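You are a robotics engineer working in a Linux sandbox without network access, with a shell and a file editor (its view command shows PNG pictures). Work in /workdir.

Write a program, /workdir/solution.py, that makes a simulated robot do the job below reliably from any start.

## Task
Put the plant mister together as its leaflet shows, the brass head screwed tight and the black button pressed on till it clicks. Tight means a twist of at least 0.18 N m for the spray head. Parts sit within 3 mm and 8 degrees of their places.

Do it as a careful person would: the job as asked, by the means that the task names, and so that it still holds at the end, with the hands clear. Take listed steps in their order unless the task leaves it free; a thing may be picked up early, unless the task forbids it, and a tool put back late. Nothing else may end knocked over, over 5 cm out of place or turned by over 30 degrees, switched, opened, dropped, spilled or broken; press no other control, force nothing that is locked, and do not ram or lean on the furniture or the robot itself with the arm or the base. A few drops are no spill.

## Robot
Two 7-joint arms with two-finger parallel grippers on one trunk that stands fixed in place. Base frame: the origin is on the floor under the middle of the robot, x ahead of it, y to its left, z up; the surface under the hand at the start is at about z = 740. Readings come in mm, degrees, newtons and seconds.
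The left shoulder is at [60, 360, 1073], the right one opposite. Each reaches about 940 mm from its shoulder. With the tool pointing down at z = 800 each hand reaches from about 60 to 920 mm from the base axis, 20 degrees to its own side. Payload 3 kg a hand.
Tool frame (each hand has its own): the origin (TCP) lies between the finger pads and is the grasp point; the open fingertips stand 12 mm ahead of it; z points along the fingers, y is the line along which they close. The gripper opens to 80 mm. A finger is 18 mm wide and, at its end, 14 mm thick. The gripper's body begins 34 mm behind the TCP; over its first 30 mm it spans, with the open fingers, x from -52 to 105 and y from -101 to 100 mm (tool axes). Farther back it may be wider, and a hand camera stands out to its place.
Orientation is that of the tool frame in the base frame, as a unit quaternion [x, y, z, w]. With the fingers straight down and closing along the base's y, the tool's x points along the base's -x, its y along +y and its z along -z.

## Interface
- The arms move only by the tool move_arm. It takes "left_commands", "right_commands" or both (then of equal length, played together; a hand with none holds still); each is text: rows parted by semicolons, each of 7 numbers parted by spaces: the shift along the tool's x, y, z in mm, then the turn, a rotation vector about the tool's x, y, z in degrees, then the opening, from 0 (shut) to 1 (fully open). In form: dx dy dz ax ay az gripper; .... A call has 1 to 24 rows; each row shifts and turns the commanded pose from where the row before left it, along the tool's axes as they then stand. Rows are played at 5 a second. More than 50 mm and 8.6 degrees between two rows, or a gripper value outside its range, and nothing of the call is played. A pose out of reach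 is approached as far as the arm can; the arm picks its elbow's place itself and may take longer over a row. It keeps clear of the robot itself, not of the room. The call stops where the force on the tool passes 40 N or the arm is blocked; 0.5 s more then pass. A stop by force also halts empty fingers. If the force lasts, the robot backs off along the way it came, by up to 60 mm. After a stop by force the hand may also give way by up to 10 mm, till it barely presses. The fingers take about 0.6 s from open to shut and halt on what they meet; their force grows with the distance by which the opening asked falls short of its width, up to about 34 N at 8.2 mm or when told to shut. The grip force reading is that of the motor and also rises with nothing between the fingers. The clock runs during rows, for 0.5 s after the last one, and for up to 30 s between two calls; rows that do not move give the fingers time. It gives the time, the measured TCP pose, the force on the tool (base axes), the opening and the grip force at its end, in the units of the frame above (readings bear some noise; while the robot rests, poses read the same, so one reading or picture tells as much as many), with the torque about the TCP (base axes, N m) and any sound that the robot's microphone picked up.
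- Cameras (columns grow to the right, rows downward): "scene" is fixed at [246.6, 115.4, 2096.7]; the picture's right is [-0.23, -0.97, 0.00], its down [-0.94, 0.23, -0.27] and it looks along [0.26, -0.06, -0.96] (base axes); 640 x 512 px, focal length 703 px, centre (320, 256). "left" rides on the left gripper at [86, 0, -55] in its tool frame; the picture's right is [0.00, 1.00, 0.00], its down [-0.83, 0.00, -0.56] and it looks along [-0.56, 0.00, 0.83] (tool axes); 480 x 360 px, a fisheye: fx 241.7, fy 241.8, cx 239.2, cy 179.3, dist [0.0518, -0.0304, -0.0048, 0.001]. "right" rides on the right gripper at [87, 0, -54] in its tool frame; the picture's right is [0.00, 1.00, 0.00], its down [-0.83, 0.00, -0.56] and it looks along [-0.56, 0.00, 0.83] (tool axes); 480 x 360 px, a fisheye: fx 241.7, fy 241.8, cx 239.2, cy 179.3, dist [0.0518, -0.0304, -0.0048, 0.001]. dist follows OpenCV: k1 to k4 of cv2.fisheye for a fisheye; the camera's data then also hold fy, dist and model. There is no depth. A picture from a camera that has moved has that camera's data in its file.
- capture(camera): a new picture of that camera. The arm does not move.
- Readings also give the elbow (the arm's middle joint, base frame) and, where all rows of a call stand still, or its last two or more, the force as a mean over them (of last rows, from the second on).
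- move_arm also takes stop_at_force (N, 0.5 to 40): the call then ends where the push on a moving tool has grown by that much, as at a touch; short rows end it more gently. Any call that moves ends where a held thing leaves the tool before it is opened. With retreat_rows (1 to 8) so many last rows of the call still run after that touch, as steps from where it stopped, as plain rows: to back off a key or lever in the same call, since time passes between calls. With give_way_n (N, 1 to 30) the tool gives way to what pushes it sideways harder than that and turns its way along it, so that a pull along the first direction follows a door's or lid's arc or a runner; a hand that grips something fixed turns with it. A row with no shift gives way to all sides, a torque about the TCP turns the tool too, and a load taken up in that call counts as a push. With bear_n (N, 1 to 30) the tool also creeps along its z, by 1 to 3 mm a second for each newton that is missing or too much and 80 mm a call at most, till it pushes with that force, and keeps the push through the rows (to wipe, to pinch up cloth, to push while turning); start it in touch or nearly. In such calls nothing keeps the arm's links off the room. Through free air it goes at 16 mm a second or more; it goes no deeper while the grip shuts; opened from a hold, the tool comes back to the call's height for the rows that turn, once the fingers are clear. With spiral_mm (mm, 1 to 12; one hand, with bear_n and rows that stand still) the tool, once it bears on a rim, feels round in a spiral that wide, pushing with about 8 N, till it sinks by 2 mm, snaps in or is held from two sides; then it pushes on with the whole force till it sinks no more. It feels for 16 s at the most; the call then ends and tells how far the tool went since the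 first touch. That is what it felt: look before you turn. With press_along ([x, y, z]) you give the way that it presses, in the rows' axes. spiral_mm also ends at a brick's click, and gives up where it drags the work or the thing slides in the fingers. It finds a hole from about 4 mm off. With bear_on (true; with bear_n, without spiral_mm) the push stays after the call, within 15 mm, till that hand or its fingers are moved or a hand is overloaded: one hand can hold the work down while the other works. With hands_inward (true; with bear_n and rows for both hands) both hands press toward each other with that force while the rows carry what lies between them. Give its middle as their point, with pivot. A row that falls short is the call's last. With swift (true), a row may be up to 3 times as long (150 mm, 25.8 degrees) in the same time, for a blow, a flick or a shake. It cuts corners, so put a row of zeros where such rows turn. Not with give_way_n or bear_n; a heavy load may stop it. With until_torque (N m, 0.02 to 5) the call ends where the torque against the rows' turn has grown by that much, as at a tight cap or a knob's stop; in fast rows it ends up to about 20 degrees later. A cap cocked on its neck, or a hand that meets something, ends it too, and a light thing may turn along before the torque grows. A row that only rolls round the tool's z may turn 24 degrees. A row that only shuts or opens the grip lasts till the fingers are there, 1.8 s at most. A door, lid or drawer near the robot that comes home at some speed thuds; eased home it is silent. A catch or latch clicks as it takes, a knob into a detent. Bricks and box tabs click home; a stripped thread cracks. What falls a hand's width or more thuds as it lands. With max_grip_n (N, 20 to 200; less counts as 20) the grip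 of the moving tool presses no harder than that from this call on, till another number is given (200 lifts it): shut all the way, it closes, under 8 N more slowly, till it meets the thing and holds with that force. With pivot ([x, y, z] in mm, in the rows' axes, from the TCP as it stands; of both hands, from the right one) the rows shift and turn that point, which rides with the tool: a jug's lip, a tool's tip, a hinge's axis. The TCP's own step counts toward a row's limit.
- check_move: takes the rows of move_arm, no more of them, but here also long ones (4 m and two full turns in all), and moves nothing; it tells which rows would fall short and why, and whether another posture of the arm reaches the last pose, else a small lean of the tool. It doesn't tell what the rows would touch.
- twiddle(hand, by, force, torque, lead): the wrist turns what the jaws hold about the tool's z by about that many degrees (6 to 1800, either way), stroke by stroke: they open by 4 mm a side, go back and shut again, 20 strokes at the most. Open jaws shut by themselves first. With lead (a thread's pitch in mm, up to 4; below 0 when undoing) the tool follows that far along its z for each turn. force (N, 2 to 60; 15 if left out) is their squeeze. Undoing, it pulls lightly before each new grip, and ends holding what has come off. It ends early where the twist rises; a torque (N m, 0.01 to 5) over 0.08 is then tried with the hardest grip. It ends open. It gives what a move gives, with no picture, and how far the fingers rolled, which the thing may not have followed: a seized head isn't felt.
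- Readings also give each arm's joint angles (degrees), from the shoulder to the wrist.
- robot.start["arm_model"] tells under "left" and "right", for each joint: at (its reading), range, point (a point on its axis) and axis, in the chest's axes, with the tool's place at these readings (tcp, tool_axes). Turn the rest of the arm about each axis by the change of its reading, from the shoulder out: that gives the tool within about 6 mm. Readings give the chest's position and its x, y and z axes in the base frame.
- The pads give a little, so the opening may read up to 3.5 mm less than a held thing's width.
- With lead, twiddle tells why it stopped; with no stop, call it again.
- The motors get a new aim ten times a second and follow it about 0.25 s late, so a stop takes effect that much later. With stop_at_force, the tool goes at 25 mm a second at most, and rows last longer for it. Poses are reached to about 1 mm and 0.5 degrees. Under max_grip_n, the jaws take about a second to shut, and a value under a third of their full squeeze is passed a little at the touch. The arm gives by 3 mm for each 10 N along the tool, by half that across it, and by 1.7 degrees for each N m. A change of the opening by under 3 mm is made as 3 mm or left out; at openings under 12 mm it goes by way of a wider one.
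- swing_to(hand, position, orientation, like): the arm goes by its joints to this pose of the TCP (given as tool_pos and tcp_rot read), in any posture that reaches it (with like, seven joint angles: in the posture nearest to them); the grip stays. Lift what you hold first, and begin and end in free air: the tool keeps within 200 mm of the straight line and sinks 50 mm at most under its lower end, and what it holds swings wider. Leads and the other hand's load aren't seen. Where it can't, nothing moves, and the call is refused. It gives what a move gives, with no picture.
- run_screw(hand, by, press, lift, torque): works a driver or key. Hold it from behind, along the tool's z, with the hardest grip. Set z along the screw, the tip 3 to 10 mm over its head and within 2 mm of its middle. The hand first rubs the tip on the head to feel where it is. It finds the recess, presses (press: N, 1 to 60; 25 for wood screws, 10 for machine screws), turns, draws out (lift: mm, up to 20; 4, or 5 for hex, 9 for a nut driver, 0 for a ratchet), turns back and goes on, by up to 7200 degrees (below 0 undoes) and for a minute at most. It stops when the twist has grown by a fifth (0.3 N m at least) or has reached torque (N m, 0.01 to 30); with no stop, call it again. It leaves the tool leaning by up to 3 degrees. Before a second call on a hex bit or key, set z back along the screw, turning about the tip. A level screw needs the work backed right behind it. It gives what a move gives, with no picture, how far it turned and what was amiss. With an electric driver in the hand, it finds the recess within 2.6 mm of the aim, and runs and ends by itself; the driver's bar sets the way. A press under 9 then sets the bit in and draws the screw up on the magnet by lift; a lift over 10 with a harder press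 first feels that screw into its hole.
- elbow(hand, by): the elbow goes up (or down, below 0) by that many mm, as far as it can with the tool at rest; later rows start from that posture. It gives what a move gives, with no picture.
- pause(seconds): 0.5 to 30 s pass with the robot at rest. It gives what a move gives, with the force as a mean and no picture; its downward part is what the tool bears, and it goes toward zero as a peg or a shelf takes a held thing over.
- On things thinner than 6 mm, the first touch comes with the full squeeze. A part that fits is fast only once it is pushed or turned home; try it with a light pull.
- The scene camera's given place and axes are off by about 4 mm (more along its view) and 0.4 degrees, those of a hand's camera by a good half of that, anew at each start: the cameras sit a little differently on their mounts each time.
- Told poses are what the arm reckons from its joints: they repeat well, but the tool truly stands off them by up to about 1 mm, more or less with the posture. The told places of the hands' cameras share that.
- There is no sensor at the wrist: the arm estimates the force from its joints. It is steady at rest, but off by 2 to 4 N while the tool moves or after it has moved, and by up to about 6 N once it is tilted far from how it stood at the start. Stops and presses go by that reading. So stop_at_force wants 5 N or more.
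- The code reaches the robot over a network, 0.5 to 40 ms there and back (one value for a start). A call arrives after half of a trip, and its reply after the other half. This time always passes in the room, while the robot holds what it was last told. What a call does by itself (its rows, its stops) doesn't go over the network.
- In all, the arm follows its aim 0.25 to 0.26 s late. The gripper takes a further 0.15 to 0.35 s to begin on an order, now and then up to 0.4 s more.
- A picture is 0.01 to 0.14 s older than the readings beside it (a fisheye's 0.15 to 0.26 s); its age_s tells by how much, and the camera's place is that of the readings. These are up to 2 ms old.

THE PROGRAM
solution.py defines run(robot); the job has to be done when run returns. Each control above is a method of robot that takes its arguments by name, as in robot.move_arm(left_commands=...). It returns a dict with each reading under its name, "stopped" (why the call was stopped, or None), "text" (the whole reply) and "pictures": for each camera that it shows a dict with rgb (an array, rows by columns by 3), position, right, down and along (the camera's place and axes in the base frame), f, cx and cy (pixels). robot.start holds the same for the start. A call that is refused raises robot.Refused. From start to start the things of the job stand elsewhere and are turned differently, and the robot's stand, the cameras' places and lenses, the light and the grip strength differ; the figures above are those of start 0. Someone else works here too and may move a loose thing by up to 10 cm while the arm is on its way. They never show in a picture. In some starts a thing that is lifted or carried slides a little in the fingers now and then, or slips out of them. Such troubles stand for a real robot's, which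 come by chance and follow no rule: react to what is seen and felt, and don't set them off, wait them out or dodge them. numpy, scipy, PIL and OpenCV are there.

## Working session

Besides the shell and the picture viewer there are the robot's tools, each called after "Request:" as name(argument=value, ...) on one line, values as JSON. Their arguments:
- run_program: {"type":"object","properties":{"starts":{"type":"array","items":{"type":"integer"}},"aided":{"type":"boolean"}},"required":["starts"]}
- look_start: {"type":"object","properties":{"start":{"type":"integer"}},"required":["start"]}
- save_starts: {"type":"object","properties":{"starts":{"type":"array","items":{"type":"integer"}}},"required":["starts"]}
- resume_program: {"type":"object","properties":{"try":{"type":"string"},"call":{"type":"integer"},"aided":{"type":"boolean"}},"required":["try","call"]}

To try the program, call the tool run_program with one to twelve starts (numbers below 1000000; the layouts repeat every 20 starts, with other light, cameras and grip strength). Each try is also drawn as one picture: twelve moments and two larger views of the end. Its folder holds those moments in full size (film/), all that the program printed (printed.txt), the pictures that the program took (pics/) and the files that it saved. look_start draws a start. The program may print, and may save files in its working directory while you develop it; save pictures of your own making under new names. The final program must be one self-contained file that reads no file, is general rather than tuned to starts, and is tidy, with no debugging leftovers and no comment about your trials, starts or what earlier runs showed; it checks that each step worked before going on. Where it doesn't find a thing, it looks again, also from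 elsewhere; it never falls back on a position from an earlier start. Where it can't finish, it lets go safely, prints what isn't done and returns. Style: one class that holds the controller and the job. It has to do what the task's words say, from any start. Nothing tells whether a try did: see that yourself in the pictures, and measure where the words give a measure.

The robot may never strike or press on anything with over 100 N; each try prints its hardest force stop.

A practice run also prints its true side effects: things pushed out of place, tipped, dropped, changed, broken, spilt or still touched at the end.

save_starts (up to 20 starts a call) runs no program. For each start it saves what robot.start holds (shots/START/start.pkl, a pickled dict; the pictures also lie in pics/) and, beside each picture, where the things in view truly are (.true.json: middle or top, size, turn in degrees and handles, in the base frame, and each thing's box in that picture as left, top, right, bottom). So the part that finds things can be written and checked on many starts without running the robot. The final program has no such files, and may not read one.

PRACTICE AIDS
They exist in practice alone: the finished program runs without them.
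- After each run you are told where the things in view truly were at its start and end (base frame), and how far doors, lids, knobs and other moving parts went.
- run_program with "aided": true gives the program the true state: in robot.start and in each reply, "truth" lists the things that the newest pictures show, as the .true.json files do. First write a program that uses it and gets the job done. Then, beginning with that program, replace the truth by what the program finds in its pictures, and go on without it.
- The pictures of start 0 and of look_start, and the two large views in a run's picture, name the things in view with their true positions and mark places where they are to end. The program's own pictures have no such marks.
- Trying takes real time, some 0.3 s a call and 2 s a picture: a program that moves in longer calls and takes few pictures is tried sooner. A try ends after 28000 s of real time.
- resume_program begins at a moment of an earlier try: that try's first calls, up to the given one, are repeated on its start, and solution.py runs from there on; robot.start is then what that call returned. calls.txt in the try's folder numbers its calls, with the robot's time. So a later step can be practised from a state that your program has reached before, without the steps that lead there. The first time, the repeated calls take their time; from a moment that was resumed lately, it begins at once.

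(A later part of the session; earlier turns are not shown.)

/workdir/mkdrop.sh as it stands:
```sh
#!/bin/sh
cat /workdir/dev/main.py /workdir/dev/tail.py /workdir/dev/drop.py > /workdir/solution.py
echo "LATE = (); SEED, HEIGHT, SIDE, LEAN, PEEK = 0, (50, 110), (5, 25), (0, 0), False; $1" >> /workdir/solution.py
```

Request:
run_program(starts=[19], aided=true)

```text
start 19: the program ran to its end; ended at 999 s after 579 calls; force stops 0; side effects: none; picture: runs/059_start19/film.png
truly, at the start (base frame, mm): mister bottle middle [701.0, -335.0, 797.0], turned 27.0 degrees; pump barrel middle [665.0, 38.0, 807.0], turned -72.0 degrees; pump spring middle [678.0, -9.0, 788.0], turned -72.0 degrees; pump plunger middle [694.0, -57.0, 793.0], turned -72.0 degrees; spray head middle [773.0, 71.0, 756.0], turned 100.0 degrees; thumb button middle [683.0, -183.0, 748.0], turned 83.0 degrees; corner post middle [587.0, -460.0, 819.0], turned 0.0 degrees; corner post middle [587.0, -510.0, 819.0], turned -90.0 degrees; corner post middle [587.0, -560.0, 819.0], turned -90.0 degrees; corner post middle [587.0, -610.0, 819.0], turned 180.0 degrees; post holder middle [587.0, -535.0, 753.0], turned -90.0 degrees; clear pane middle [737.0, -469.0, 803.0], turned 0.0 degrees; pump parts holder middle [678.0, -9.0, 761.0], turned -72.0 degrees; clear pane middle [737.0, -513.0, 803.0], turned 0.0 degrees; clear pane middle [737.0, -557.0, 803.0], turned 0.0 degrees; pane holder middle [737.0, -535.0, 753.0], turned -90.0 degrees
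truly, at the end (base frame, mm): mister bottle middle [539.0, -179.0, 797.0], turned 87.0 degrees; pump barrel middle [538.0, -180.0, 811.0], turned -81.0 degrees; pump plunger middle [538.0, -180.0, 881.0], turned -75.0 degrees; spray head middle [803.0, 136.0, 767.0], turned 141.0 degrees; thumb button middle [683.0, -183.0, 748.0], turned 83.0 degrees; corner post middle [587.0, -460.0, 819.0], turned 0.0 degrees; corner post middle [587.0, -510.0, 819.0], turned -90.0 degrees; corner post middle [587.0, -560.0, 819.0], turned -90.0 degrees; corner post middle [587.0, -610.0, 819.0], turned 180.0 degrees; post holder middle [587.0, -535.0, 753.0], turned -90.0 degrees; clear pane middle [737.0, -469.0, 803.0], turned 0.0 degrees; clear pane middle [737.0, -513.0, 803.0], turned 0.0 degrees; clear pane middle [737.0, -557.0, 803.0], turned 0.0 degrees
Trying again: head dropped.
Trying again: the left hand fell 24 mm short.
Trying again: the left hand fell 26 mm short.
Trying again: the left hand fell 24 mm short.
Trying again: the left hand fell 26 mm short.
Trying again: the left hand fell 25 mm short.
Trying again: the left hand fell 25 mm short.
Trying again: the left hand fell 26 mm short.
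Trying again: the left hand fell 26 mm short.
Trying again: the left hand fell 25 mm short.
Trying again: the left hand fell 25 mm short.
Stopped: the left hand fell 24 mm short. Not done: the head put on, the head screwed tight, the button clicked on.
```

```bash
cd /workdir; grep -E "find|grip" runs/059_start19/dev.txt | cut -c1-130 | head; ./mkdrop.sh "DROPS=['barrel','spring','plunger']; HEIGHT=(70,130); SIDE=(40,90); LEAN=(-15,10); SEED=13; PEEK=False"
```

```text
170 find head 4 True tilt 107 b -90 true 107 err [-4.5  3.6 -9.9] at [803. 136. 767.]
186 find head 3 True tilt 107 b -90 true 107 err [-3.4  3.  -9.9] at [803. 136. 767.]
186 grip left head yaw -180 lean 45 upright None release 45 w 32 room 9
208 find head 4 True tilt 107 b -89 true 107 err [-4.6  3.5 -9.9] at [803. 136. 767.]
224 find head 3 True tilt 107 b -89 true 107 err [-3.6  3.4 -9.9] at [803. 136. 767.]
224 grip left head yaw -179 lean 45 upright None release 45 w 32 room 9
246 find head 4 True tilt 107 b -90 true 107 err [-4.5  3.4 -9.9] at [803. 136. 767.]
263 find head 3 True tilt 107 b -91 true 107 err [-3.8  3.1 -9.9] at [803. 136. 767.]
263 grip left head yaw -181 lean 45 upright None release 45 w 32 room 10
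284 find head 4 True tilt 107 b -90 true 107 err [-4.4  3.3 -9.9] at [803. 136. 767.]
```

Request:
run_program(starts=[0,3,8,11,12,15], aided=true)

```text
start 0: the program ran to its end; ended at 540 s after 299 calls; force stops 0; side effects: none; picture: runs/060_start0/film.png
truly, at the start (base frame, mm): mister bottle middle [594.0, -36.0, 797.0], turned 178.0 degrees; pump barrel middle [649.0, 225.0, 807.0], turned -63.0 degrees; pump spring middle [669.0, 180.0, 788.0], turned -63.0 degrees; pump plunger middle [692.0, 136.0, 793.0], turned -63.0 degrees; spray head middle [522.0, -145.0, 756.0], turned 89.0 degrees; thumb button middle [753.0, 20.0, 748.0], turned -58.0 degrees; corner post middle [487.0, -310.0, 819.0], turned 0.0 degrees; corner post middle [487.0, -360.0, 819.0], turned -90.0 degrees; corner post middle [487.0, -410.0, 819.0], turned -90.0 degrees; clear pane middle [637.0, -319.0, 803.0], turned 0.0 degrees; clear pane middle [637.0, -363.0, 803.0], turned 0.0 degrees; corner post middle [487.0, -460.0, 819.0], turned 180.0 degrees; post holder middle [487.0, -385.0, 753.0], turned -90.0 degrees; clear pane middle [637.0, -407.0, 803.0], turned 0.0 degrees; clear pane middle [637.0, -451.0, 803.0], turned 0.0 degrees; pane holder middle [637.0, -385.0, 753.0], turned -90.0 degrees
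truly, at the end (base frame, mm): mister bottle middle [594.0, -36.0, 797.0], turned 178.0 degrees; pump plunger middle [593.0, -36.0, 881.0], turned -99.0 degrees; spray head middle [587.0, -45.0, 868.0], turned 55.0 degrees; thumb button middle [593.0, -37.0, 911.0], turned -62.0 degrees; corner post middle [487.0, -460.0, 819.0], turned 180.0 degrees; corner post middle [487.0, -410.0, 819.0], turned -90.0 degrees; corner post middle [487.0, -360.0, 819.0], turned -90.0 degrees; corner post middle [487.0, -310.0, 819.0], turned 0.0 degrees; post holder middle [487.0, -385.0, 753.0], turned -90.0 degrees; clear pane middle [637.0, -451.0, 803.0], turned 0.0 degrees; clear pane middle [637.0, -407.0, 803.0], turned 0.0 degrees; clear pane middle [637.0, -363.0, 803.0], turned 0.0 degrees; clear pane middle [637.0, -319.0, 803.0], turned 0.0 degrees; pane holder middle [637.0, -385.0, 753.0], turned -90.0 degrees
Trying again: barrel dropped.
Trying again: spring dropped.
Trying again: plunger dropped.
The mister is put together.

start 3: the program ran to its end; ended at 702 s after 249 calls; force stops 0; side effects: none; picture: runs/060_start3/film.png
truly, at the start (base frame, mm): mister bottle middle [487.0, 132.0, 797.0], turned 14.0 degrees; pump barrel middle [667.0, 137.0, 807.0], turned -105.0 degrees; pump spring middle [653.0, 89.0, 788.0], turned -105.0 degrees; pump plunger middle [640.0, 41.0, 793.0], turned -105.0 degrees; spray head middle [691.0, -55.0, 756.0], turned -86.0 degrees; thumb button middle [650.0, -134.0, 748.0], turned 70.0 degrees; corner post middle [537.0, -360.0, 819.0], turned 0.0 degrees; corner post middle [537.0, -410.0, 819.0], turned -90.0 degrees; clear pane middle [687.0, -369.0, 803.0], turned 0.0 degrees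; corner post middle [537.0, -460.0, 819.0], turned -90.0 degrees; pump parts holder middle [653.0, 89.0, 761.0], turned -105.0 degrees; clear pane middle [687.0, -413.0, 803.0], turned 0.0 degrees; post holder middle [537.0, -435.0, 753.0], turned -90.0 degrees; corner post middle [537.0, -510.0, 819.0], turned 180.0 degrees; clear pane middle [687.0, -457.0, 803.0], turned 0.0 degrees; pane holder middle [687.0, -435.0, 753.0], turned -90.0 degrees
truly, at the end (base frame, mm): mister bottle middle [487.0, 132.0, 797.0], turned 14.0 degrees; pump barrel middle [489.0, 360.0, 696.0], turned 164.0 degrees; pump spring middle [653.0, 89.0, 788.0], turned -105.0 degrees; pump plunger middle [640.0, 41.0, 793.0], turned -105.0 degrees; spray head middle [691.0, -55.0, 756.0], turned -86.0 degrees; thumb button middle [650.0, -134.0, 748.0], turned 70.0 degrees; corner post middle [537.0, -460.0, 819.0], turned -90.0 degrees; corner post middle [537.0, -510.0, 819.0], turned 180.0 degrees; corner post middle [537.0, -410.0, 819.0], turned -90.0 degrees; corner post middle [537.0, -360.0, 819.0], turned 0.0 degrees; post holder middle [537.0, -435.0, 753.0], turned -90.0 degrees; clear pane middle [687.0, -501.0, 803.0], turned 0.0 degrees; clear pane middle [687.0, -457.0, 803.0], turned 0.0 degrees; clear pane middle [687.0, -413.0, 803.0], turned 0.0 degrees; clear pane middle [687.0, -369.0, 803.0], turned 0.0 degrees; pane holder middle [687.0, -435.0, 753.0], turned -90.0 degrees
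Trying again: barrel dropped.
Trying again: the barrel is not where it seemed to be.
Trying again: the barrel is not where it seemed to be.
Trying again: the barrel is not where it seemed to be.
Trying again: the barrel is nowhere to be seen.
Stopped: the barrel is nowhere to be seen. Not done: the barrel put in, the spring put in, the plunger put in, the head put on, the head screwed tight, the button clicked on.

start 8: the program ran to its end; ended at 1009 s after 519 calls; force stops 0; side effects: none; picture: runs/060_start8/film.png
truly, at the start (base frame, mm): mister bottle middle [668.0, 62.0, 797.0], turned -125.0 degrees; pump barrel middle [741.0, 259.0, 807.0], turned -105.0 degrees; pump spring middle [727.0, 212.0, 788.0], turned -105.0 degrees; pump plunger middle [714.0, 164.0, 793.0], turned -105.0 degrees; spray head middle [531.0, -107.0, 756.0], turned -113.0 degrees; thumb button middle [577.0, -3.0, 748.0], turned -99.0 degrees; corner post middle [587.0, -360.0, 819.0], turned 0.0 degrees; corner post middle [587.0, -410.0, 819.0], turned -90.0 degrees; clear pane middle [737.0, -369.0, 803.0], turned 0.0 degrees; pump parts holder middle [727.0, 212.0, 761.0], turned -105.0 degrees; clear pane middle [737.0, -413.0, 803.0], turned 0.0 degrees; corner post middle [587.0, -460.0, 819.0], turned -90.0 degrees; post holder middle [587.0, -435.0, 753.0], turned -90.0 degrees; clear pane middle [737.0, -457.0, 803.0], turned 0.0 degrees; corner post middle [587.0, -510.0, 819.0], turned -180.0 degrees; pane holder middle [737.0, -435.0, 753.0], turned -90.0 degrees
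truly, at the end (base frame, mm): mister bottle middle [668.0, 62.0, 797.0], turned -125.0 degrees; pump barrel middle [668.0, 63.0, 811.0], turned 105.0 degrees; pump spring middle [827.0, 55.0, 746.0], turned 83.0 degrees; pump plunger middle [714.0, 164.0, 793.0], turned -105.0 degrees; spray head middle [531.0, -107.0, 756.0], turned -113.0 degrees; thumb button middle [577.0, -3.0, 748.0], turned -99.0 degrees; corner post middle [587.0, -460.0, 819.0], turned -90.0 degrees; corner post middle [587.0, -510.0, 819.0], turned -180.0 degrees; corner post middle [587.0, -410.0, 819.0], turned -90.0 degrees; corner post middle [587.0, -360.0, 819.0], turned 0.0 degrees; post holder middle [587.0, -435.0, 753.0], turned -90.0 degrees; clear pane middle [737.0, -501.0, 803.0], turned 0.0 degrees; clear pane middle [737.0, -457.0, 803.0], turned 0.0 degrees; clear pane middle [737.0, -413.0, 803.0], turned 0.0 degrees; clear pane middle [737.0, -369.0, 803.0], turned 0.0 degrees
Trying again: barrel dropped.
Trying again: spring dropped.
Trying again: the left hand fell 63 mm short.
Trying again: the left hand fell 64 mm short.
Trying again: the left hand fell 63 mm short.
Trying again: the left hand fell 64 mm short.
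Trying again: the left hand fell 63 mm short.
Trying again: the left hand fell 61 mm short.
Trying again: the left hand fell 61 mm short.
Trying again: the left hand fell 61 mm short.
Trying again: the left hand fell 63 mm short.
Trying again: the left hand fell 61 mm short.
Stopped: the left hand fell 63 mm short. Not done: the spring put in, the plunger put in, the head put on, the head screwed tight, the button clicked on.

start 11: the program ran to its end; ended at 1143 s after 407 calls; force stops 0; side effects: none; picture: runs/060_start11/film.png
truly, at the start (base frame, mm): mister bottle middle [547.0, -19.0, 797.0], turned 141.0 degrees; pump barrel middle [578.0, 205.0, 807.0], turned -69.0 degrees; pump spring middle [594.0, 158.0, 788.0], turned -69.0 degrees; pump plunger middle [612.0, 111.0, 793.0], turned -69.0 degrees; spray head middle [633.0, -123.0, 756.0], turned -65.0 degrees; thumb button middle [683.0, -38.0, 748.0], turned 54.0 degrees; corner post middle [487.0, -410.0, 819.0], turned 0.0 degrees; pump parts holder middle [594.0, 158.0, 761.0], turned -69.0 degrees; clear pane middle [637.0, -419.0, 803.0], turned 0.0 degrees; corner post middle [487.0, -460.0, 819.0], turned -90.0 degrees; clear pane middle [637.0, -463.0, 803.0], turned 0.0 degrees; corner post middle [487.0, -510.0, 819.0], turned -90.0 degrees; clear pane middle [637.0, -507.0, 803.0], turned 0.0 degrees; post holder middle [487.0, -485.0, 753.0], turned -90.0 degrees; pane holder middle [637.0, -485.0, 753.0], turned -90.0 degrees; corner post middle [487.0, -560.0, 819.0], turned 180.0 degrees
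truly, at the end (base frame, mm): mister bottle middle [547.0, -19.0, 797.0], turned 141.0 degrees; pump barrel middle [399.0, 267.0, 750.0], turned 96.0 degrees; pump spring middle [594.0, 158.0, 788.0], turned -69.0 degrees; pump plunger middle [616.0, 111.0, 793.0], turned -71.0 degrees; spray head middle [633.0, -123.0, 756.0], turned -65.0 degrees; thumb button middle [683.0, -38.0, 748.0], turned 54.0 degrees; corner post middle [487.0, -460.0, 819.0], turned -90.0 degrees; corner post middle [487.0, -510.0, 819.0], turned -90.0 degrees; corner post middle [487.0, -410.0, 819.0], turned 0.0 degrees; corner post middle [487.0, -560.0, 819.0], turned 180.0 degrees; post holder middle [487.0, -485.0, 753.0], turned -90.0 degrees; clear pane middle [637.0, -463.0, 803.0], turned 0.0 degrees; clear pane middle [637.0, -507.0, 803.0], turned 0.0 degrees; clear pane middle [637.0, -419.0, 803.0], turned 0.0 degrees; clear pane middle [637.0, -551.0, 803.0], turned 0.0 degrees; pane holder middle [637.0, -485.0, 753.0], turned -90.0 degrees
Trying again: barrel dropped.
Trying again: the barrel is not where it seemed to be.
Trying again: the barrel is not where it seemed to be.
Trying again: the barrel is not where it seemed to be.
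Trying again: the barrel is not where it seemed to be.
Trying again: the barrel is not where it seemed to be.
Trying again: the barrel is not where it seemed to be.
Trying again: the barrel is not where it seemed to be.
Trying again: the barrel is not where it seemed to be.
Trying again: the barrel is not where it seemed to be.
Trying again: the barrel is not where it seemed to be.
Stopped: the barrel is not where it seemed to be. Not done: the barrel put in, the spring put in, the plunger put in, the head put on, the head screwed tight, the button clicked on.

start 12: the program ran to its end; ended at 615 s after 325 calls; force stops 0; side effects: none; picture: runs/060_start12/film.png
truly, at the start (base frame, mm): mister bottle middle [563.0, 17.0, 797.0], turned 175.0 degrees; pump barrel middle [757.0, 162.0, 807.0], turned -90.0 degrees; pump spring middle [756.0, 113.0, 788.0], turned -90.0 degrees; pump plunger middle [755.0, 63.0, 793.0], turned -90.0 degrees; spray head middle [607.0, -97.0, 756.0], turned 12.0 degrees; thumb button middle [617.0, -174.0, 748.0], turned 175.0 degrees; corner post middle [537.0, -410.0, 819.0], turned 0.0 degrees; corner post middle [537.0, -460.0, 819.0], turned -90.0 degrees; clear pane middle [687.0, -419.0, 803.0], turned 0.0 degrees; corner post middle [537.0, -510.0, 819.0], turned -90.0 degrees; clear pane middle [687.0, -463.0, 803.0], turned 0.0 degrees; pump parts holder middle [756.0, 113.0, 761.0], turned -90.0 degrees; clear pane middle [687.0, -507.0, 803.0], turned 0.0 degrees; post holder middle [537.0, -485.0, 753.0], turned -90.0 degrees; corner post middle [537.0, -560.0, 819.0], turned 180.0 degrees
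truly, at the end (base frame, mm): mister bottle middle [563.0, 17.0, 797.0], turned 175.0 degrees; pump barrel middle [564.0, 17.0, 811.0], turned 175.0 degrees; pump plunger middle [564.0, 18.0, 881.0], turned 75.0 degrees; spray head middle [557.0, 8.0, 868.0], turned 57.0 degrees; thumb button middle [564.0, 18.0, 911.0], turned -177.0 degrees; corner post middle [537.0, -460.0, 819.0], turned -90.0 degrees; corner post middle [537.0, -510.0, 819.0], turned -90.0 degrees; corner post middle [537.0, -410.0, 819.0], turned 0.0 degrees; corner post middle [537.0, -560.0, 819.0], turned 180.0 degrees; post holder middle [537.0, -485.0, 753.0], turned -90.0 degrees; clear pane middle [687.0, -463.0, 803.0], turned 0.0 degrees; clear pane middle [687.0, -507.0, 803.0], turned 0.0 degrees; clear pane middle [687.0, -419.0, 803.0], turned 0.0 degrees; clear pane middle [687.0, -551.0, 803.0], turned 0.0 degrees; pane holder middle [687.0, -485.0, 753.0], turned -90.0 degrees
Trying again: barrel dropped.
Trying again: spring dropped.
Trying again: plunger dropped.
The mister is put together.

start 15: the program ran to its end; ended at 584 s after 319 calls; force stops 0; side effects: none; picture: runs/060_start15/film.png
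truly, at the start (base frame, mm): mister bottle middle [689.0, -19.0, 797.0], turned -167.0 degrees; pump barrel middle [524.0, 114.0, 807.0], turned -61.0 degrees; pump spring middle [546.0, 70.0, 788.0], turned -61.0 degrees; pump plunger middle [570.0, 26.0, 793.0], turned -61.0 degrees; spray head middle [638.0, -122.0, 756.0], turned 43.0 degrees; thumb button middle [689.0, -265.0, 748.0], turned 136.0 degrees; corner post middle [487.0, -510.0, 819.0], turned 0.0 degrees; clear pane middle [637.0, -519.0, 803.0], turned 0.0 degrees; corner post middle [487.0, -560.0, 819.0], turned -90.0 degrees; clear pane middle [637.0, -563.0, 803.0], turned 0.0 degrees; pump parts holder middle [546.0, 70.0, 761.0], turned -61.0 degrees; corner post middle [487.0, -610.0, 819.0], turned -90.0 degrees; clear pane middle [637.0, -607.0, 803.0], turned 0.0 degrees; post holder middle [487.0, -585.0, 753.0], turned -90.0 degrees; pane holder middle [637.0, -585.0, 753.0], turned -90.0 degrees; corner post middle [487.0, -660.0, 819.0], turned 180.0 degrees
truly, at the end (base frame, mm): mister bottle middle [690.0, -19.0, 797.0], turned -167.0 degrees; pump plunger middle [690.0, -19.0, 881.0], turned 5.0 degrees; spray head middle [681.0, -26.0, 868.0], turned 39.0 degrees; thumb button middle [690.0, -19.0, 911.0], turned 140.0 degrees; corner post middle [487.0, -510.0, 819.0], turned 0.0 degrees; corner post middle [487.0, -560.0, 819.0], turned -90.0 degrees; corner post middle [487.0, -610.0, 819.0], turned -90.0 degrees; corner post middle [487.0, -660.0, 819.0], turned 180.0 degrees; post holder middle [487.0, -585.0, 753.0], turned -90.0 degrees; clear pane middle [637.0, -519.0, 803.0], turned 0.0 degrees; clear pane middle [637.0, -563.0, 803.0], turned 0.0 degrees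; clear pane middle [637.0, -607.0, 803.0], turned 0.0 degrees; clear pane middle [637.0, -651.0, 803.0], turned 0.0 degrees; pane holder middle [637.0, -585.0, 753.0], turned -90.0 degrees
Trying again: barrel dropped.
Trying again: spring dropped.
Trying again: plunger dropped.
The mister is put together.
```

```bash
cd /workdir; cp dev/main.py solution.py; wc -l dev/main.py; sed -n 1,420p dev/main.py
```

```text
1281 dev/main.py
"""Puts the plant mister together: barrel, spring and plunger go into the bottle, then the head and the button on it.

The parts are solids of revolution. They are found by fitting their outlines to the hand cameras' pictures.
Lengths are in mm and angles in degrees. A hand's orientation is a yaw about the vertical and a lean about the line
along which it closes; with both at zero it points down, its camera toward the robot.
"""
from collections import Counter
from itertools import product
from types import SimpleNamespace

import cv2
import numpy as np
from scipy import ndimage
from scipy.spatial import cKDTree
from scipy.spatial.transform import Rotation

TABLE = 740.0
UP = np.array([0.0, 0.0, 1.0])
STILL = [0] * 6
GREEN, BRASS, GREY, BLACK, HOLE = range(5)
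NOTHING = 255


def solid(tint, profile, grip, width, rest=0, release=0, seat=0, bores=(0, 0), piston=0, slope=0, sway=0):
    """A part. Its profile is (height, radius) from the base up; `bores` are the radii of the holes in its base and in
    its top, `piston` is the height of a black foot.

    The fingers hold it at the height `grip`, `width` apart. `rest`, `release` and `seat` are the heights of its base
    over the table as it is laid out, as it is let go and when it is home. Its axis has a `slope` where it lies, and
    may lean by `sway` in its slot of the rack.
    """
    profile = np.array(profile, float)
    return SimpleNamespace(tint=tint, profile=profile, length=profile[-1, 0], radius=profile[:, 1].max(), grip=grip,
                           width=width, rest=rest, release=release, seat=seat, bores=bores, piston=piston,
                           slope=slope, sway=sway)


PARTS = {
    'bottle': solid(GREEN, [(0, 27), (3, 29), (68, 29), (84, 25), (97, 14), (115, 14)], grip=108, width=28),
    'barrel': solid(GREY, [(0, 3), (51, 3), (56, 9.6), (106, 9.6), (106, 14), (108.5, 14), (108.5, 9.5), (123, 9.5)],
                    grip=123, width=18.5, rest=6, release=10, seat=10, bores=(0, 7), slope=0.1),
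    'spring': solid(GREY, [(0, 6), (30, 6)], grip=32, width=11, rest=32, release=113, seat=78, sway=30),
    'plunger': solid(BRASS, [(0, 6), (11, 6), (11, 4.7), (60.3, 4.7), (62, 3.9)],
                     grip=60, width=9, rest=22, release=110.5, seat=110, piston=11, slope=-0.025, sway=10),
    'head': solid(BRASS, [(0, 18.6), (13.5, 18.6), (13.5, 17.2), (29, 14), (32, 12.6)],
                  grip=20, width=36.5, release=120, seat=112, bores=(14.5, 5.2), slope=-0.3),
    'button': solid(BLACK, [(0, 12), (12.5, 12.4), (14, 8), (15, 0)], grip=13.5, width=24, release=162, seat=164),
}
STEPS = {'barrel': 'the barrel put in', 'spring': 'the spring put in', 'plunger': 'the plunger put in',
         'head': 'the head put on', 'screwing': 'the head screwed tight', 'button': 'the button clicked on'}
TRIES = 12  # for each step
RACKED = ('barrel', 'spring', 'plunger')
RACK_PITCH, RACK_SIZE, RACK_TOP, RACK_RIM = 50, (150, 60), 42, 46
LEAFLET_SLOPE = 1.7
NOZZLE_HEIGHT, NOZZLE_REACH = 23, 40.5
NECK_TOP, HEAD_DOWN, THREAD_TURN = 115, 105, 1300
CROWN_GRIP = 139.5
TIGHT, FIRM = 0.28, 0.5  # N m: the twist that is accepted, and the one that is aimed at

SHOULDER = {'left': np.array([60.0, 360.0, TABLE]), 'right': np.array([60.0, -360.0, TABLE])}
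PARK = {'left': np.array([380.0, 480.0, 1050.0]), 'right': np.array([380.0, -480.0, 1050.0])}
OTHER, INWARD = {'left': 'right', 'right': 'left'}, {'left': -1, 'right': 1}
REACH, TRAVEL, WRIST = 745, 1010, 207
SIDEWAYS = 105  # the yaw, inward from the shoulder's heading, at which a hand can lean farthest
LEAST_LEAN, FAR_LEAN, HIGH_LEAN, MOST_LEAN = -30, -20, 12, 52  # of a hand whose fingertips are on the table
LOW_LEAN = 30  # beyond it, the wrist is low
HOLD_LEAN, HOLD_HEIGHT = -62, 73
HOLD_POSTURE = [10, 10, 20, 135, 140, 30, -165]
PARK_POSTURE = [-10, -35, 0, 155, 0, 60, -10]
# Boxes as ranges of the tool's x, y and z; a finger's y counts outward from its pad.
FINGER = [((-9, 9), (0, 14), (-12, 12)), ((-12, 12), (0, 28), (-35, -12))]
BODY = [((-22, 22), (-101, 101), (-110, -35)), ((-52, -30), (-15, 15), (-80, -45)), ((75, 110), (-15, 15), (-85, -47)),
        ((22, 75), (-15, 15), (-100, -70)), ((-45, 45), (-45, 45), (-200, -110))]


def lattice(*ranges):
    return np.stack(np.meshgrid(*ranges, indexing='ij'), -1)


CELL = 4
GRID = lattice(np.arange(300.0, 1000, CELL), np.arange(-520.0, 480, CELL), [TABLE])[:, :, 0]


def unit(angle):
    angle = np.radians(angle)
    return np.stack([np.cos(angle), np.sin(angle), 0 * angle], -1)


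def bearing(vector):
    return np.degrees(np.arctan2(vector[1], vector[0]))


def tilt(axis):
    return np.degrees(np.arctan2(np.hypot(axis[0], axis[1]), axis[2]))


def apart(a, b):
    """Level distance."""
    return np.linalg.norm((a - b)[..., :2], axis=-1)


def raised(point, height):
    """The point of the same vertical at this height over the table."""
    return np.array([point[0], point[1], TABLE + height])


def wrap(angle, period=360):
    return (angle + period / 2) % period - period / 2


def ramp(value, low, high):
    return np.clip((value - low) / (high - low), 0, 1)


def circle(axis):
    """Points at a distance of 1 round an axis."""
    return unit(np.arange(0, 360, 12))[:, :2] @ np.linalg.svd([axis])[2][1:]


def tool_axes(yaw, lean=0.0):
    return Rotation.from_euler('ZY', [yaw, 180 + lean], degrees=True).as_matrix()


def hand_points(tcp, yaw, lean, width):
    """Points that fill the hand at this pose."""
    def fill(boxes):
        return np.vstack([lattice(*[np.linspace(a, b, (b - a) // 14 + 2) for a, b in box]).reshape(-1, 3)
                          for box in boxes])
    finger = fill(FINGER) + [0, width / 2, 0]
    return tcp + np.vstack([finger, finger * [1, -1, 1], fill(BODY)]) @ tool_axes(yaw, lean).T


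def wrist_points(hand, tcp, yaw, lean):
    """Points on the wrist's housing, a drum beside the tool's axis that lies across the forearm, more of it inward."""
    along, forearm = tool_axes(yaw, lean)[:, 2], unit(bearing(tcp - SHOULDER[hand])) - 0.6 * UP
    across = np.cross(along, forearm) / np.linalg.norm(np.cross(along, forearm))
    centre = tcp - WRIST * along + 88 * np.cross(along, across)
    return np.vstack([centre - d * INWARD[hand] * across + 50 * circle(across) for d in range(-70, 121, 10)])


def arm_points(hand, tcp, yaw, lean, width):
    return np.vstack([hand_points(tcp, yaw, lean, width), wrist_points(hand, tcp, yaw, lean)])


def unwind(hand, tcp, yaw, lean):
    """The yaw in the wrist's range that gives this pose; None where there is none, or where the wrist would be out of
    reach, or too near the trunk or the parked hand."""
    easiest = bearing(tcp - SHOULDER[hand]) + 40 * INWARD[hand]
    wrist = tcp - WRIST * tool_axes(yaw, lean)[:, 2]
    reached = 290 < apart(wrist, SHOULDER[hand]) < min(REACH + 30, apart(tcp, SHOULDER[hand]) + 115)
    if reached and apart(wrist, PARK[OTHER[hand]]) > 260 and abs(wrap(yaw - easiest)) < 146:
        return easiest + wrap(yaw - easiest)
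    return None


def caution(room):
    """Options that make a move slow and end it at a touch, where there is little room for the hand."""
    return {'stop_at_force': 10} if room < 12 else {}


def clicked(reply):
    return any(sound in str(reply.get('heard')) for sound in ('snap', 'click'))


def headroom(clearance, points, height):
    """The least height, from this one up, by which these points have to be raised to be clear of everything."""
    while height < TRAVEL + 20 and clearance(points + height * UP) < 15:
        height += 15
    return height


def climb(score, start, spread, rounds):
    """Maximises a batch score by a random search that narrows round by round."""
    rng = np.random.default_rng(0)
    best, spread = np.array(start, float), np.array(spread, float)
    for count in [800] + [150] * rounds:
        trials = best + rng.uniform(-1, 1, (count, len(best))) * spread
        trials[0] = best
        best, spread = trials[score(trials).argmax()], spread / 2
    return best


def fisheye(picture, eye):
    u, _, v = np.linalg.svd([picture['right'], picture['down'], picture['along']])
    return SimpleNamespace(rgb=picture['rgb'], eye=np.array(eye), axes=u @ v,
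                           lens=[*picture['dist'][::-1], 1], focal=np.array([picture['f'], picture['fy']]),
                           centre=np.array([picture['cx'], picture['cy']]))


def project(view, points):
    local = (points - view.eye) @ view.axes.T
    radius = np.hypot(local[..., 0], local[..., 1]) + 1e-9
    angle = np.arctan2(radius, local[..., 2])
    return local[..., :2] * (angle * np.polyval(view.lens, angle ** 2) / radius)[..., None] * view.focal + view.centre


def sample(image, pixels):
    rows = pixels.reshape(-1, pixels.shape[-2], 2).astype(np.float32)
    return cv2.remap(image, rows, None, cv2.INTER_LINEAR).reshape(pixels.shape[:-1] + image.shape[2:])


def calibrate(picture, tcp, axes, width):
    """A camera's place on its hand, by the seams between pads and fingers, and its colour of the table."""
    view = fisheye(picture, picture['position'])
    grey = cv2.GaussianBlur(view.rgb.mean(2).astype(np.float32), (0, 0), 0.7)
    corner = np.array([10.0, width / 2 + 8.8, -5.8])
    seam = corner + [step for d in range(2, 16, 2) for step in ((0, 0, d), (-d, 0, 0))]
    seam = np.vstack([seam, seam * [1, -1, 1]])
    outward = np.sign(seam) * [0, 1, 0]

    def step(offsets, gap):
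        finger, pad = (sample(grey, project(view, tcp + (seam + d * outward - offsets[:, None]) @ axes.T))
                       for d in (gap, -gap))
        return (finger - pad).mean(1)
    rough = climb(lambda offsets: step(offsets, 2.0), [0, 0, 0], [9, 9, 9], 4)
    offset = climb(lambda offsets: step(offsets, 0.5), rough, [2, 2, 2], 6)
    wood = sample(view.rgb, project(view, GRID[45:105:2, 80:170:2].reshape(-1, 3)))
    unclipped = wood[:, 0] <= max(250, np.percentile(wood[:, 0], 20))
    return SimpleNamespace(mount=axes.T @ (view.eye - tcp) + offset, wood=np.median(wood[unclipped], 0))


def make_view(picture, camera, tcp, axes, width, held):
    """A picture with its layers: how much each pixel has of each tint, of bare wood, and whether the hand hides it."""
    view = fisheye(picture, tcp + axes @ camera.mount)
    view.before = None
    smooth = cv2.GaussianBlur(view.rgb.astype(np.float32), (0, 0), 0.7)
    view.colour = np.log((smooth + 8) / (camera.wood + 8)).astype(np.float32)
    red, light, blue = view.colour.transpose(2, 0, 1)
    red = np.where(view.rgb[..., 0] > 250, np.maximum(red, light), red)
    green, blue = light - red, blue - (red + light) / 2
    boxes = [lattice((-11, 11), side * (width / 2 + np.array(ys)), zs) for side in (1, -1)
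             for ys, zs in (((0, 17), (-12, 13)), ((5, 30), (-24, 0)), ((12, 42), (-36, -16)))]
    boxes += [lattice((-20, 26), (y, y + 20), (-36, -35)) for y in range(-100, 100, 20)]
    hand = [(tcp + box.reshape(-1, 3) @ axes.T, GREY) for box in boxes]
    rows, columns = np.indices(light.shape)
    lit = np.hypot(columns - view.centre[0], rows - view.centre[1]) < 1.03 * view.focal[0]
    view.open = ndimage.binary_erosion(lit & (paint(view, hand + held)[0] == NOTHING), iterations=3).astype(np.float32)
    view.wood = ramp(abs(green), 0.13, 0.09) * ramp(abs(blue + 0.03), 0.18, 0.13)
    shade = float(np.clip(np.median(np.append(light[view.open * view.wood > 0.5], 0)), -0.5, 0))
    plain = ramp(green, 0.36, 0.24)
    view.tints = {GREEN: ramp(green, 0.1, 0.35), BRASS: ramp(blue, -0.1, -0.55), GREY: plain * ramp(blue, 0.05, 0.2),
                  BLACK: plain * ramp(blue, -0.4, -0.2) * ramp(light - shade, -0.3, -0.92),
                  HOLE: ramp(light, -0.1, -1.5)}
    return view


def slices(name, base, axis=UP, bores=True):
    """A part as thin convex pieces, each with its tint."""
    part, ring, pieces = PARTS[name], circle(axis), []
    for low, high in zip(part.profile, part.profile[1:]):
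        levels = np.linspace(low, high, int(high[0] - low[0]) // 4 + 2)
        rings = [base + height * axis + radius * ring for height, radius in levels]
        pieces += [(np.vstack(pair), BLACK if high[0] <= part.piston else part.tint) for pair in zip(rings, rings[1:])]
    return pieces + [(base + height * axis + radius * ring, HOLE)
                     for height, radius in zip((-0.1, part.length + 0.1), part.bores) if radius and bores]


def corners(pieces):
    return np.vstack([points for points, _ in pieces])


def paint(view, pieces, scale=1):
    """Draws the pieces' tints from far to near; also gives each piece's hull."""
    canvas = np.full(np.array(view.rgb.shape[:2]) * scale, NOTHING, np.uint8)
    hulls = []
    for points, tint in sorted(pieces, key=lambda piece: -np.linalg.norm(piece[0].mean(0) - view.eye)):
        pixels = project(view, points)
        order = cv2.convexHull(pixels.astype(np.float32), returnPoints=False)[:, 0]
        cv2.fillConvexPoly(canvas, np.round(pixels[order] * scale * 16).astype(np.int32), tint, shift=4)
        hulls.append((points[order], pixels[order], tint))
    return canvas, hulls


def outline(view, pieces, floor):
    """The visible edges above a height over the table, weighted so that all their directions count alike."""
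    canvas, hulls = paint(view, pieces, 4)
    points = np.vstack([(hull + np.roll(hull, -1, 0)) / 2 for hull, _, _ in hulls])
    sides = np.vstack([np.roll(pixels, -1, 0) - pixels for _, pixels, _ in hulls])
    tints = np.concatenate([[tint] * len(pixels) for _, pixels, tint in hulls])
    lengths = np.linalg.norm(sides, axis=1) + 1e-9
    normals = sides[:, ::-1] * [1, -1] / lengths[:, None]
    inner, outer = (sample(canvas, 4 * (project(view, points) + d * normals)) for d in (-0.6, 0.6))
    keep = (inner == tints) & (outer != tints) & (outer != HOLE) & (points[:, 2] > TABLE + floor - 1)
    sectors = (tints * 8 + np.round(np.arctan2(*normals.T) * 4 / np.pi).astype(int) % 8)[keep]
    weights = lengths[keep] / (np.bincount(sectors, lengths[keep])[sectors] + 4)
    return SimpleNamespace(view=view, points=points[keep], normals=normals[keep], tints=tints[keep], weights=weights)


def moved(points, motions, pivot):
    """The points after each motion, a shift and a rotation vector about the pivot."""
    turns = Rotation.from_rotvec(-motions[:, 3:], degrees=True).as_matrix()
    return (points - pivot) @ turns + pivot + motions[:, None, :3]


def contrast(edges, motions, pivot, gaps, sharp=False):
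    """For each motion of the outlines, how well the pictures show each edge's tint on its inner side alone."""
    found = seen = 0
    for edge in edges:
        pixels = project(edge.view, moved(edge.points, motions, pivot))
        steps = np.zeros(pixels.shape[:2])
        for gap in gaps:
            inner, outer = pixels - gap * edge.normals, pixels + gap * edge.normals
            for tint in set(edge.tints):
                layer, own = edge.view.tints[tint], edge.tints == tint
                steps[:, own] += sample(layer, inner[:, own]) - sample(layer, outer[:, own])
            if sharp:
                change = sample(edge.view.colour, inner) - sample(edge.view.colour, outer)
                steps += np.minimum(np.linalg.norm(change, axis=-1), 1)
        weights = edge.weights * sample(edge.view.open, pixels)
        found, seen = found + (steps * weights).sum(1) / len(gaps), seen + weights.sum(1)
    return found / np.maximum(seen, sum(edge.weights.sum() for edge in edges) / 2)


def fit(views, pieces, base, shift, floor=0, axis=UP, turn=(0, 0, 0)):
    """Moves pieces onto the pictures, within a shift and a turn. Gives their base, their axis and a score up to 1."""
    spread, marks = np.array([*shift, *turn]), np.array([base, base + axis])
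    for gaps, rounds, sharp in (((2, 5), 2, False), ((0.8, 1.6), 4, True)):
        edges = [edge for edge in (outline(view, pieces, floor) for view in views) if len(edge.points)]
        if not edges:
            return SimpleNamespace(base=base, axis=axis, score=0.0)
        pivot = edges[0].points.mean(0)
        motion = climb(lambda motions: contrast(edges, motions, pivot, gaps, sharp), np.zeros(6), spread, rounds)[None]
        pieces = [(moved(points, motion, pivot)[0], tint) for points, tint in pieces]
        marks, spread = moved(marks, motion, pivot)[0], np.minimum(spread, [3, 3, 3, 8, 8, 8])
    return SimpleNamespace(base=marks[0], axis=marks[1] - marks[0], score=contrast(edges, motion, pivot, (2, 3))[0])


def fit_part(views, name, base, shift, floor=0, axis=UP, turn=(0, 0, 0)):
    return fit(views, slices(name, base, axis), base, shift, floor, axis, turn)


def vote(views, points, layer):
    """The mean of layer(view, pixels) at these points, over the views that show them."""
    found = seen = 0
    for view in views:
        pixels = project(view, points)
        visible = sample(view.open, pixels)
        found, seen = found + visible * layer(view, pixels), seen + visible
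    return found / np.maximum(seen, min(2, len(views)))


def masked(view, pieces):
    """The view, blind where these pieces show."""
    clear = ndimage.binary_erosion(paint(view, pieces)[0] == NOTHING, iterations=2)
    return SimpleNamespace(**{**vars(view), 'open': view.open * clear})


def changes(views):
    """The views with only those tints that the first picture from the same place did not have."""
    return [SimpleNamespace(**{**vars(view), 'tints': {
        tint: np.maximum(layer - cv2.dilate(view.before[tint], np.ones((3, 3))), 0) if view.before else layer
        for tint, layer in view.tints.items()}}) for view in views]


def search(views, name, region, support=0, axes=(UP,), floor=0):
    """The likeliest places of a part that rests at some height, with one of these axes or the opposite one."""
    if not region.any():
        return []
    part, box = PARTS[name], ndimage.find_objects(region.astype(int))[0]
    lowest = corners(slices(name, -part.length / 2 * axes[0], axes[0]))[:, 2].min()
    middles = GRID[box] + (support - lowest) * UP

    def stands_out(view, pixels):
        across = np.cross(points - view.eye, axis)
        across *= (np.interp(level, *part.profile.T) + 7) / (np.linalg.norm(across, axis=-1, keepdims=True) + 1e-6)
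        beside = [sample(view.tints[part.tint], project(view, points + side * across)) for side in (1, -1)]
        return sample(view.tints[part.tint], pixels) - np.maximum(*beside)
    evidence = np.zeros((len(axes), *middles.shape[:2]))
    for layer, axis in zip(evidence, axes):
        for level in np.linspace(max(floor - support, 0), part.length, 9)[1::2]:
            points = middles + (level - part.length / 2) * axis
            layer += ndimage.gaussian_filter(vote(views, points, stands_out), 0.6) * region[box] / 4
    best = evidence.max(0)
    peaks = [tuple(peak) for peak in np.argwhere((best == ndimage.maximum_filter(best, 9)) & (best > 0.1))]
    places, propped = [], 0.4 < abs(axes[0][2]) < 0.9
    turn = (16 * propped, 16 * propped, 20 * (len(axes) > 2))
    squat = len(axes) > 2 and part.length < 2 * part.radius
    for peak in sorted(peaks, key=lambda peak: -best[peak])[:3 if squat else 5]:
        likeliest = evidence[:, peak[0], peak[1]].argmax()
        for index in range(0, len(axes), 2) if squat else {likeliest, likeliest - len(axes) // 2}:
            base = middles[peak] - part.length / 2 * axes[index]
            places.append(fit_part(views, name, base, (10, 10, 8 * propped), floor, axes[index], turn))
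    return places


def fan(slope):
    """Axes of this slope in all directions."""
    return (unit(np.arange(0, 360, 22.5)) + slope * UP) / np.hypot(1, slope)


def coil_light(view, mouth):
    """Seen from straight above, an empty barrel's bore is evenly dark. Gives the light at the radius where a spring's
    coils would show, from 0 (as dark as the middle) to 1 (as light as the wall)."""
    grey = view.rgb.mean(2).astype(np.float32)
    points = mouth + lattice(np.arange(-9, 9.1, 0.25), np.arange(-9, 9.1, 0.25), [0])[:, :, 0]
    smooth = ndimage.gaussian_filter(sample(grey, project(view, points)), 12, mode='nearest')
    rings = points.reshape(-1, 3)[smooth.argmin()] + np.array([0.5, 1, 1.5, 2, 3.5, 5.5])[:, None, None] * circle(UP)
    *middle, coils, wall = sample(grey, project(view, rings)).mean(1)
    return (coils - np.mean(middle)) / max(wall - np.mean(middle), 1)


def button_axis(views, middle, axis):
    """This axis or the opposite one: of the button's two ends, the one with a dark socket is its base."""
    facing = np.array([(view.eye - middle) @ axis / np.linalg.norm(view.eye - middle) for view in views])
    sign = np.sign(facing[abs(facing).argmax()])
    views = [view for view, cosine in zip(views, facing * sign) if cosine > 0.8 * abs(facing).max()]
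    end = middle + sign * PARTS['button'].length / 2 * axis
    socket, rim = (np.median(vote(views, end + radius * circle(axis), lambda view, at: sample(view.colour, at)[..., 1]))
                   for radius in (2, 8.5))
    return sign * axis * (-1 if socket < rim - 0.3 else 1)


def find_nozzle(views, base, axis, brass, expected):
    """The direction in which brass sticks out of the head; `brass` are the pieces that may hide it."""
    angles = np.arange(0, 360, 2.0)
    points = base + NOZZLE_HEIGHT * axis + np.arange(24, NOZZLE_REACH - 1, 1.5)[:, None, None] * unit(angles)
    score = -abs(wrap(angles - expected)) / 90
    for view in views:
        score = score + sample(masked(view, brass).open * (2 * view.tints[BRASS] - 0.8), project(view, points)).sum(0)
    return angles[ndimage.gaussian_filter1d(score, 2, mode='wrap').argmax()]
```

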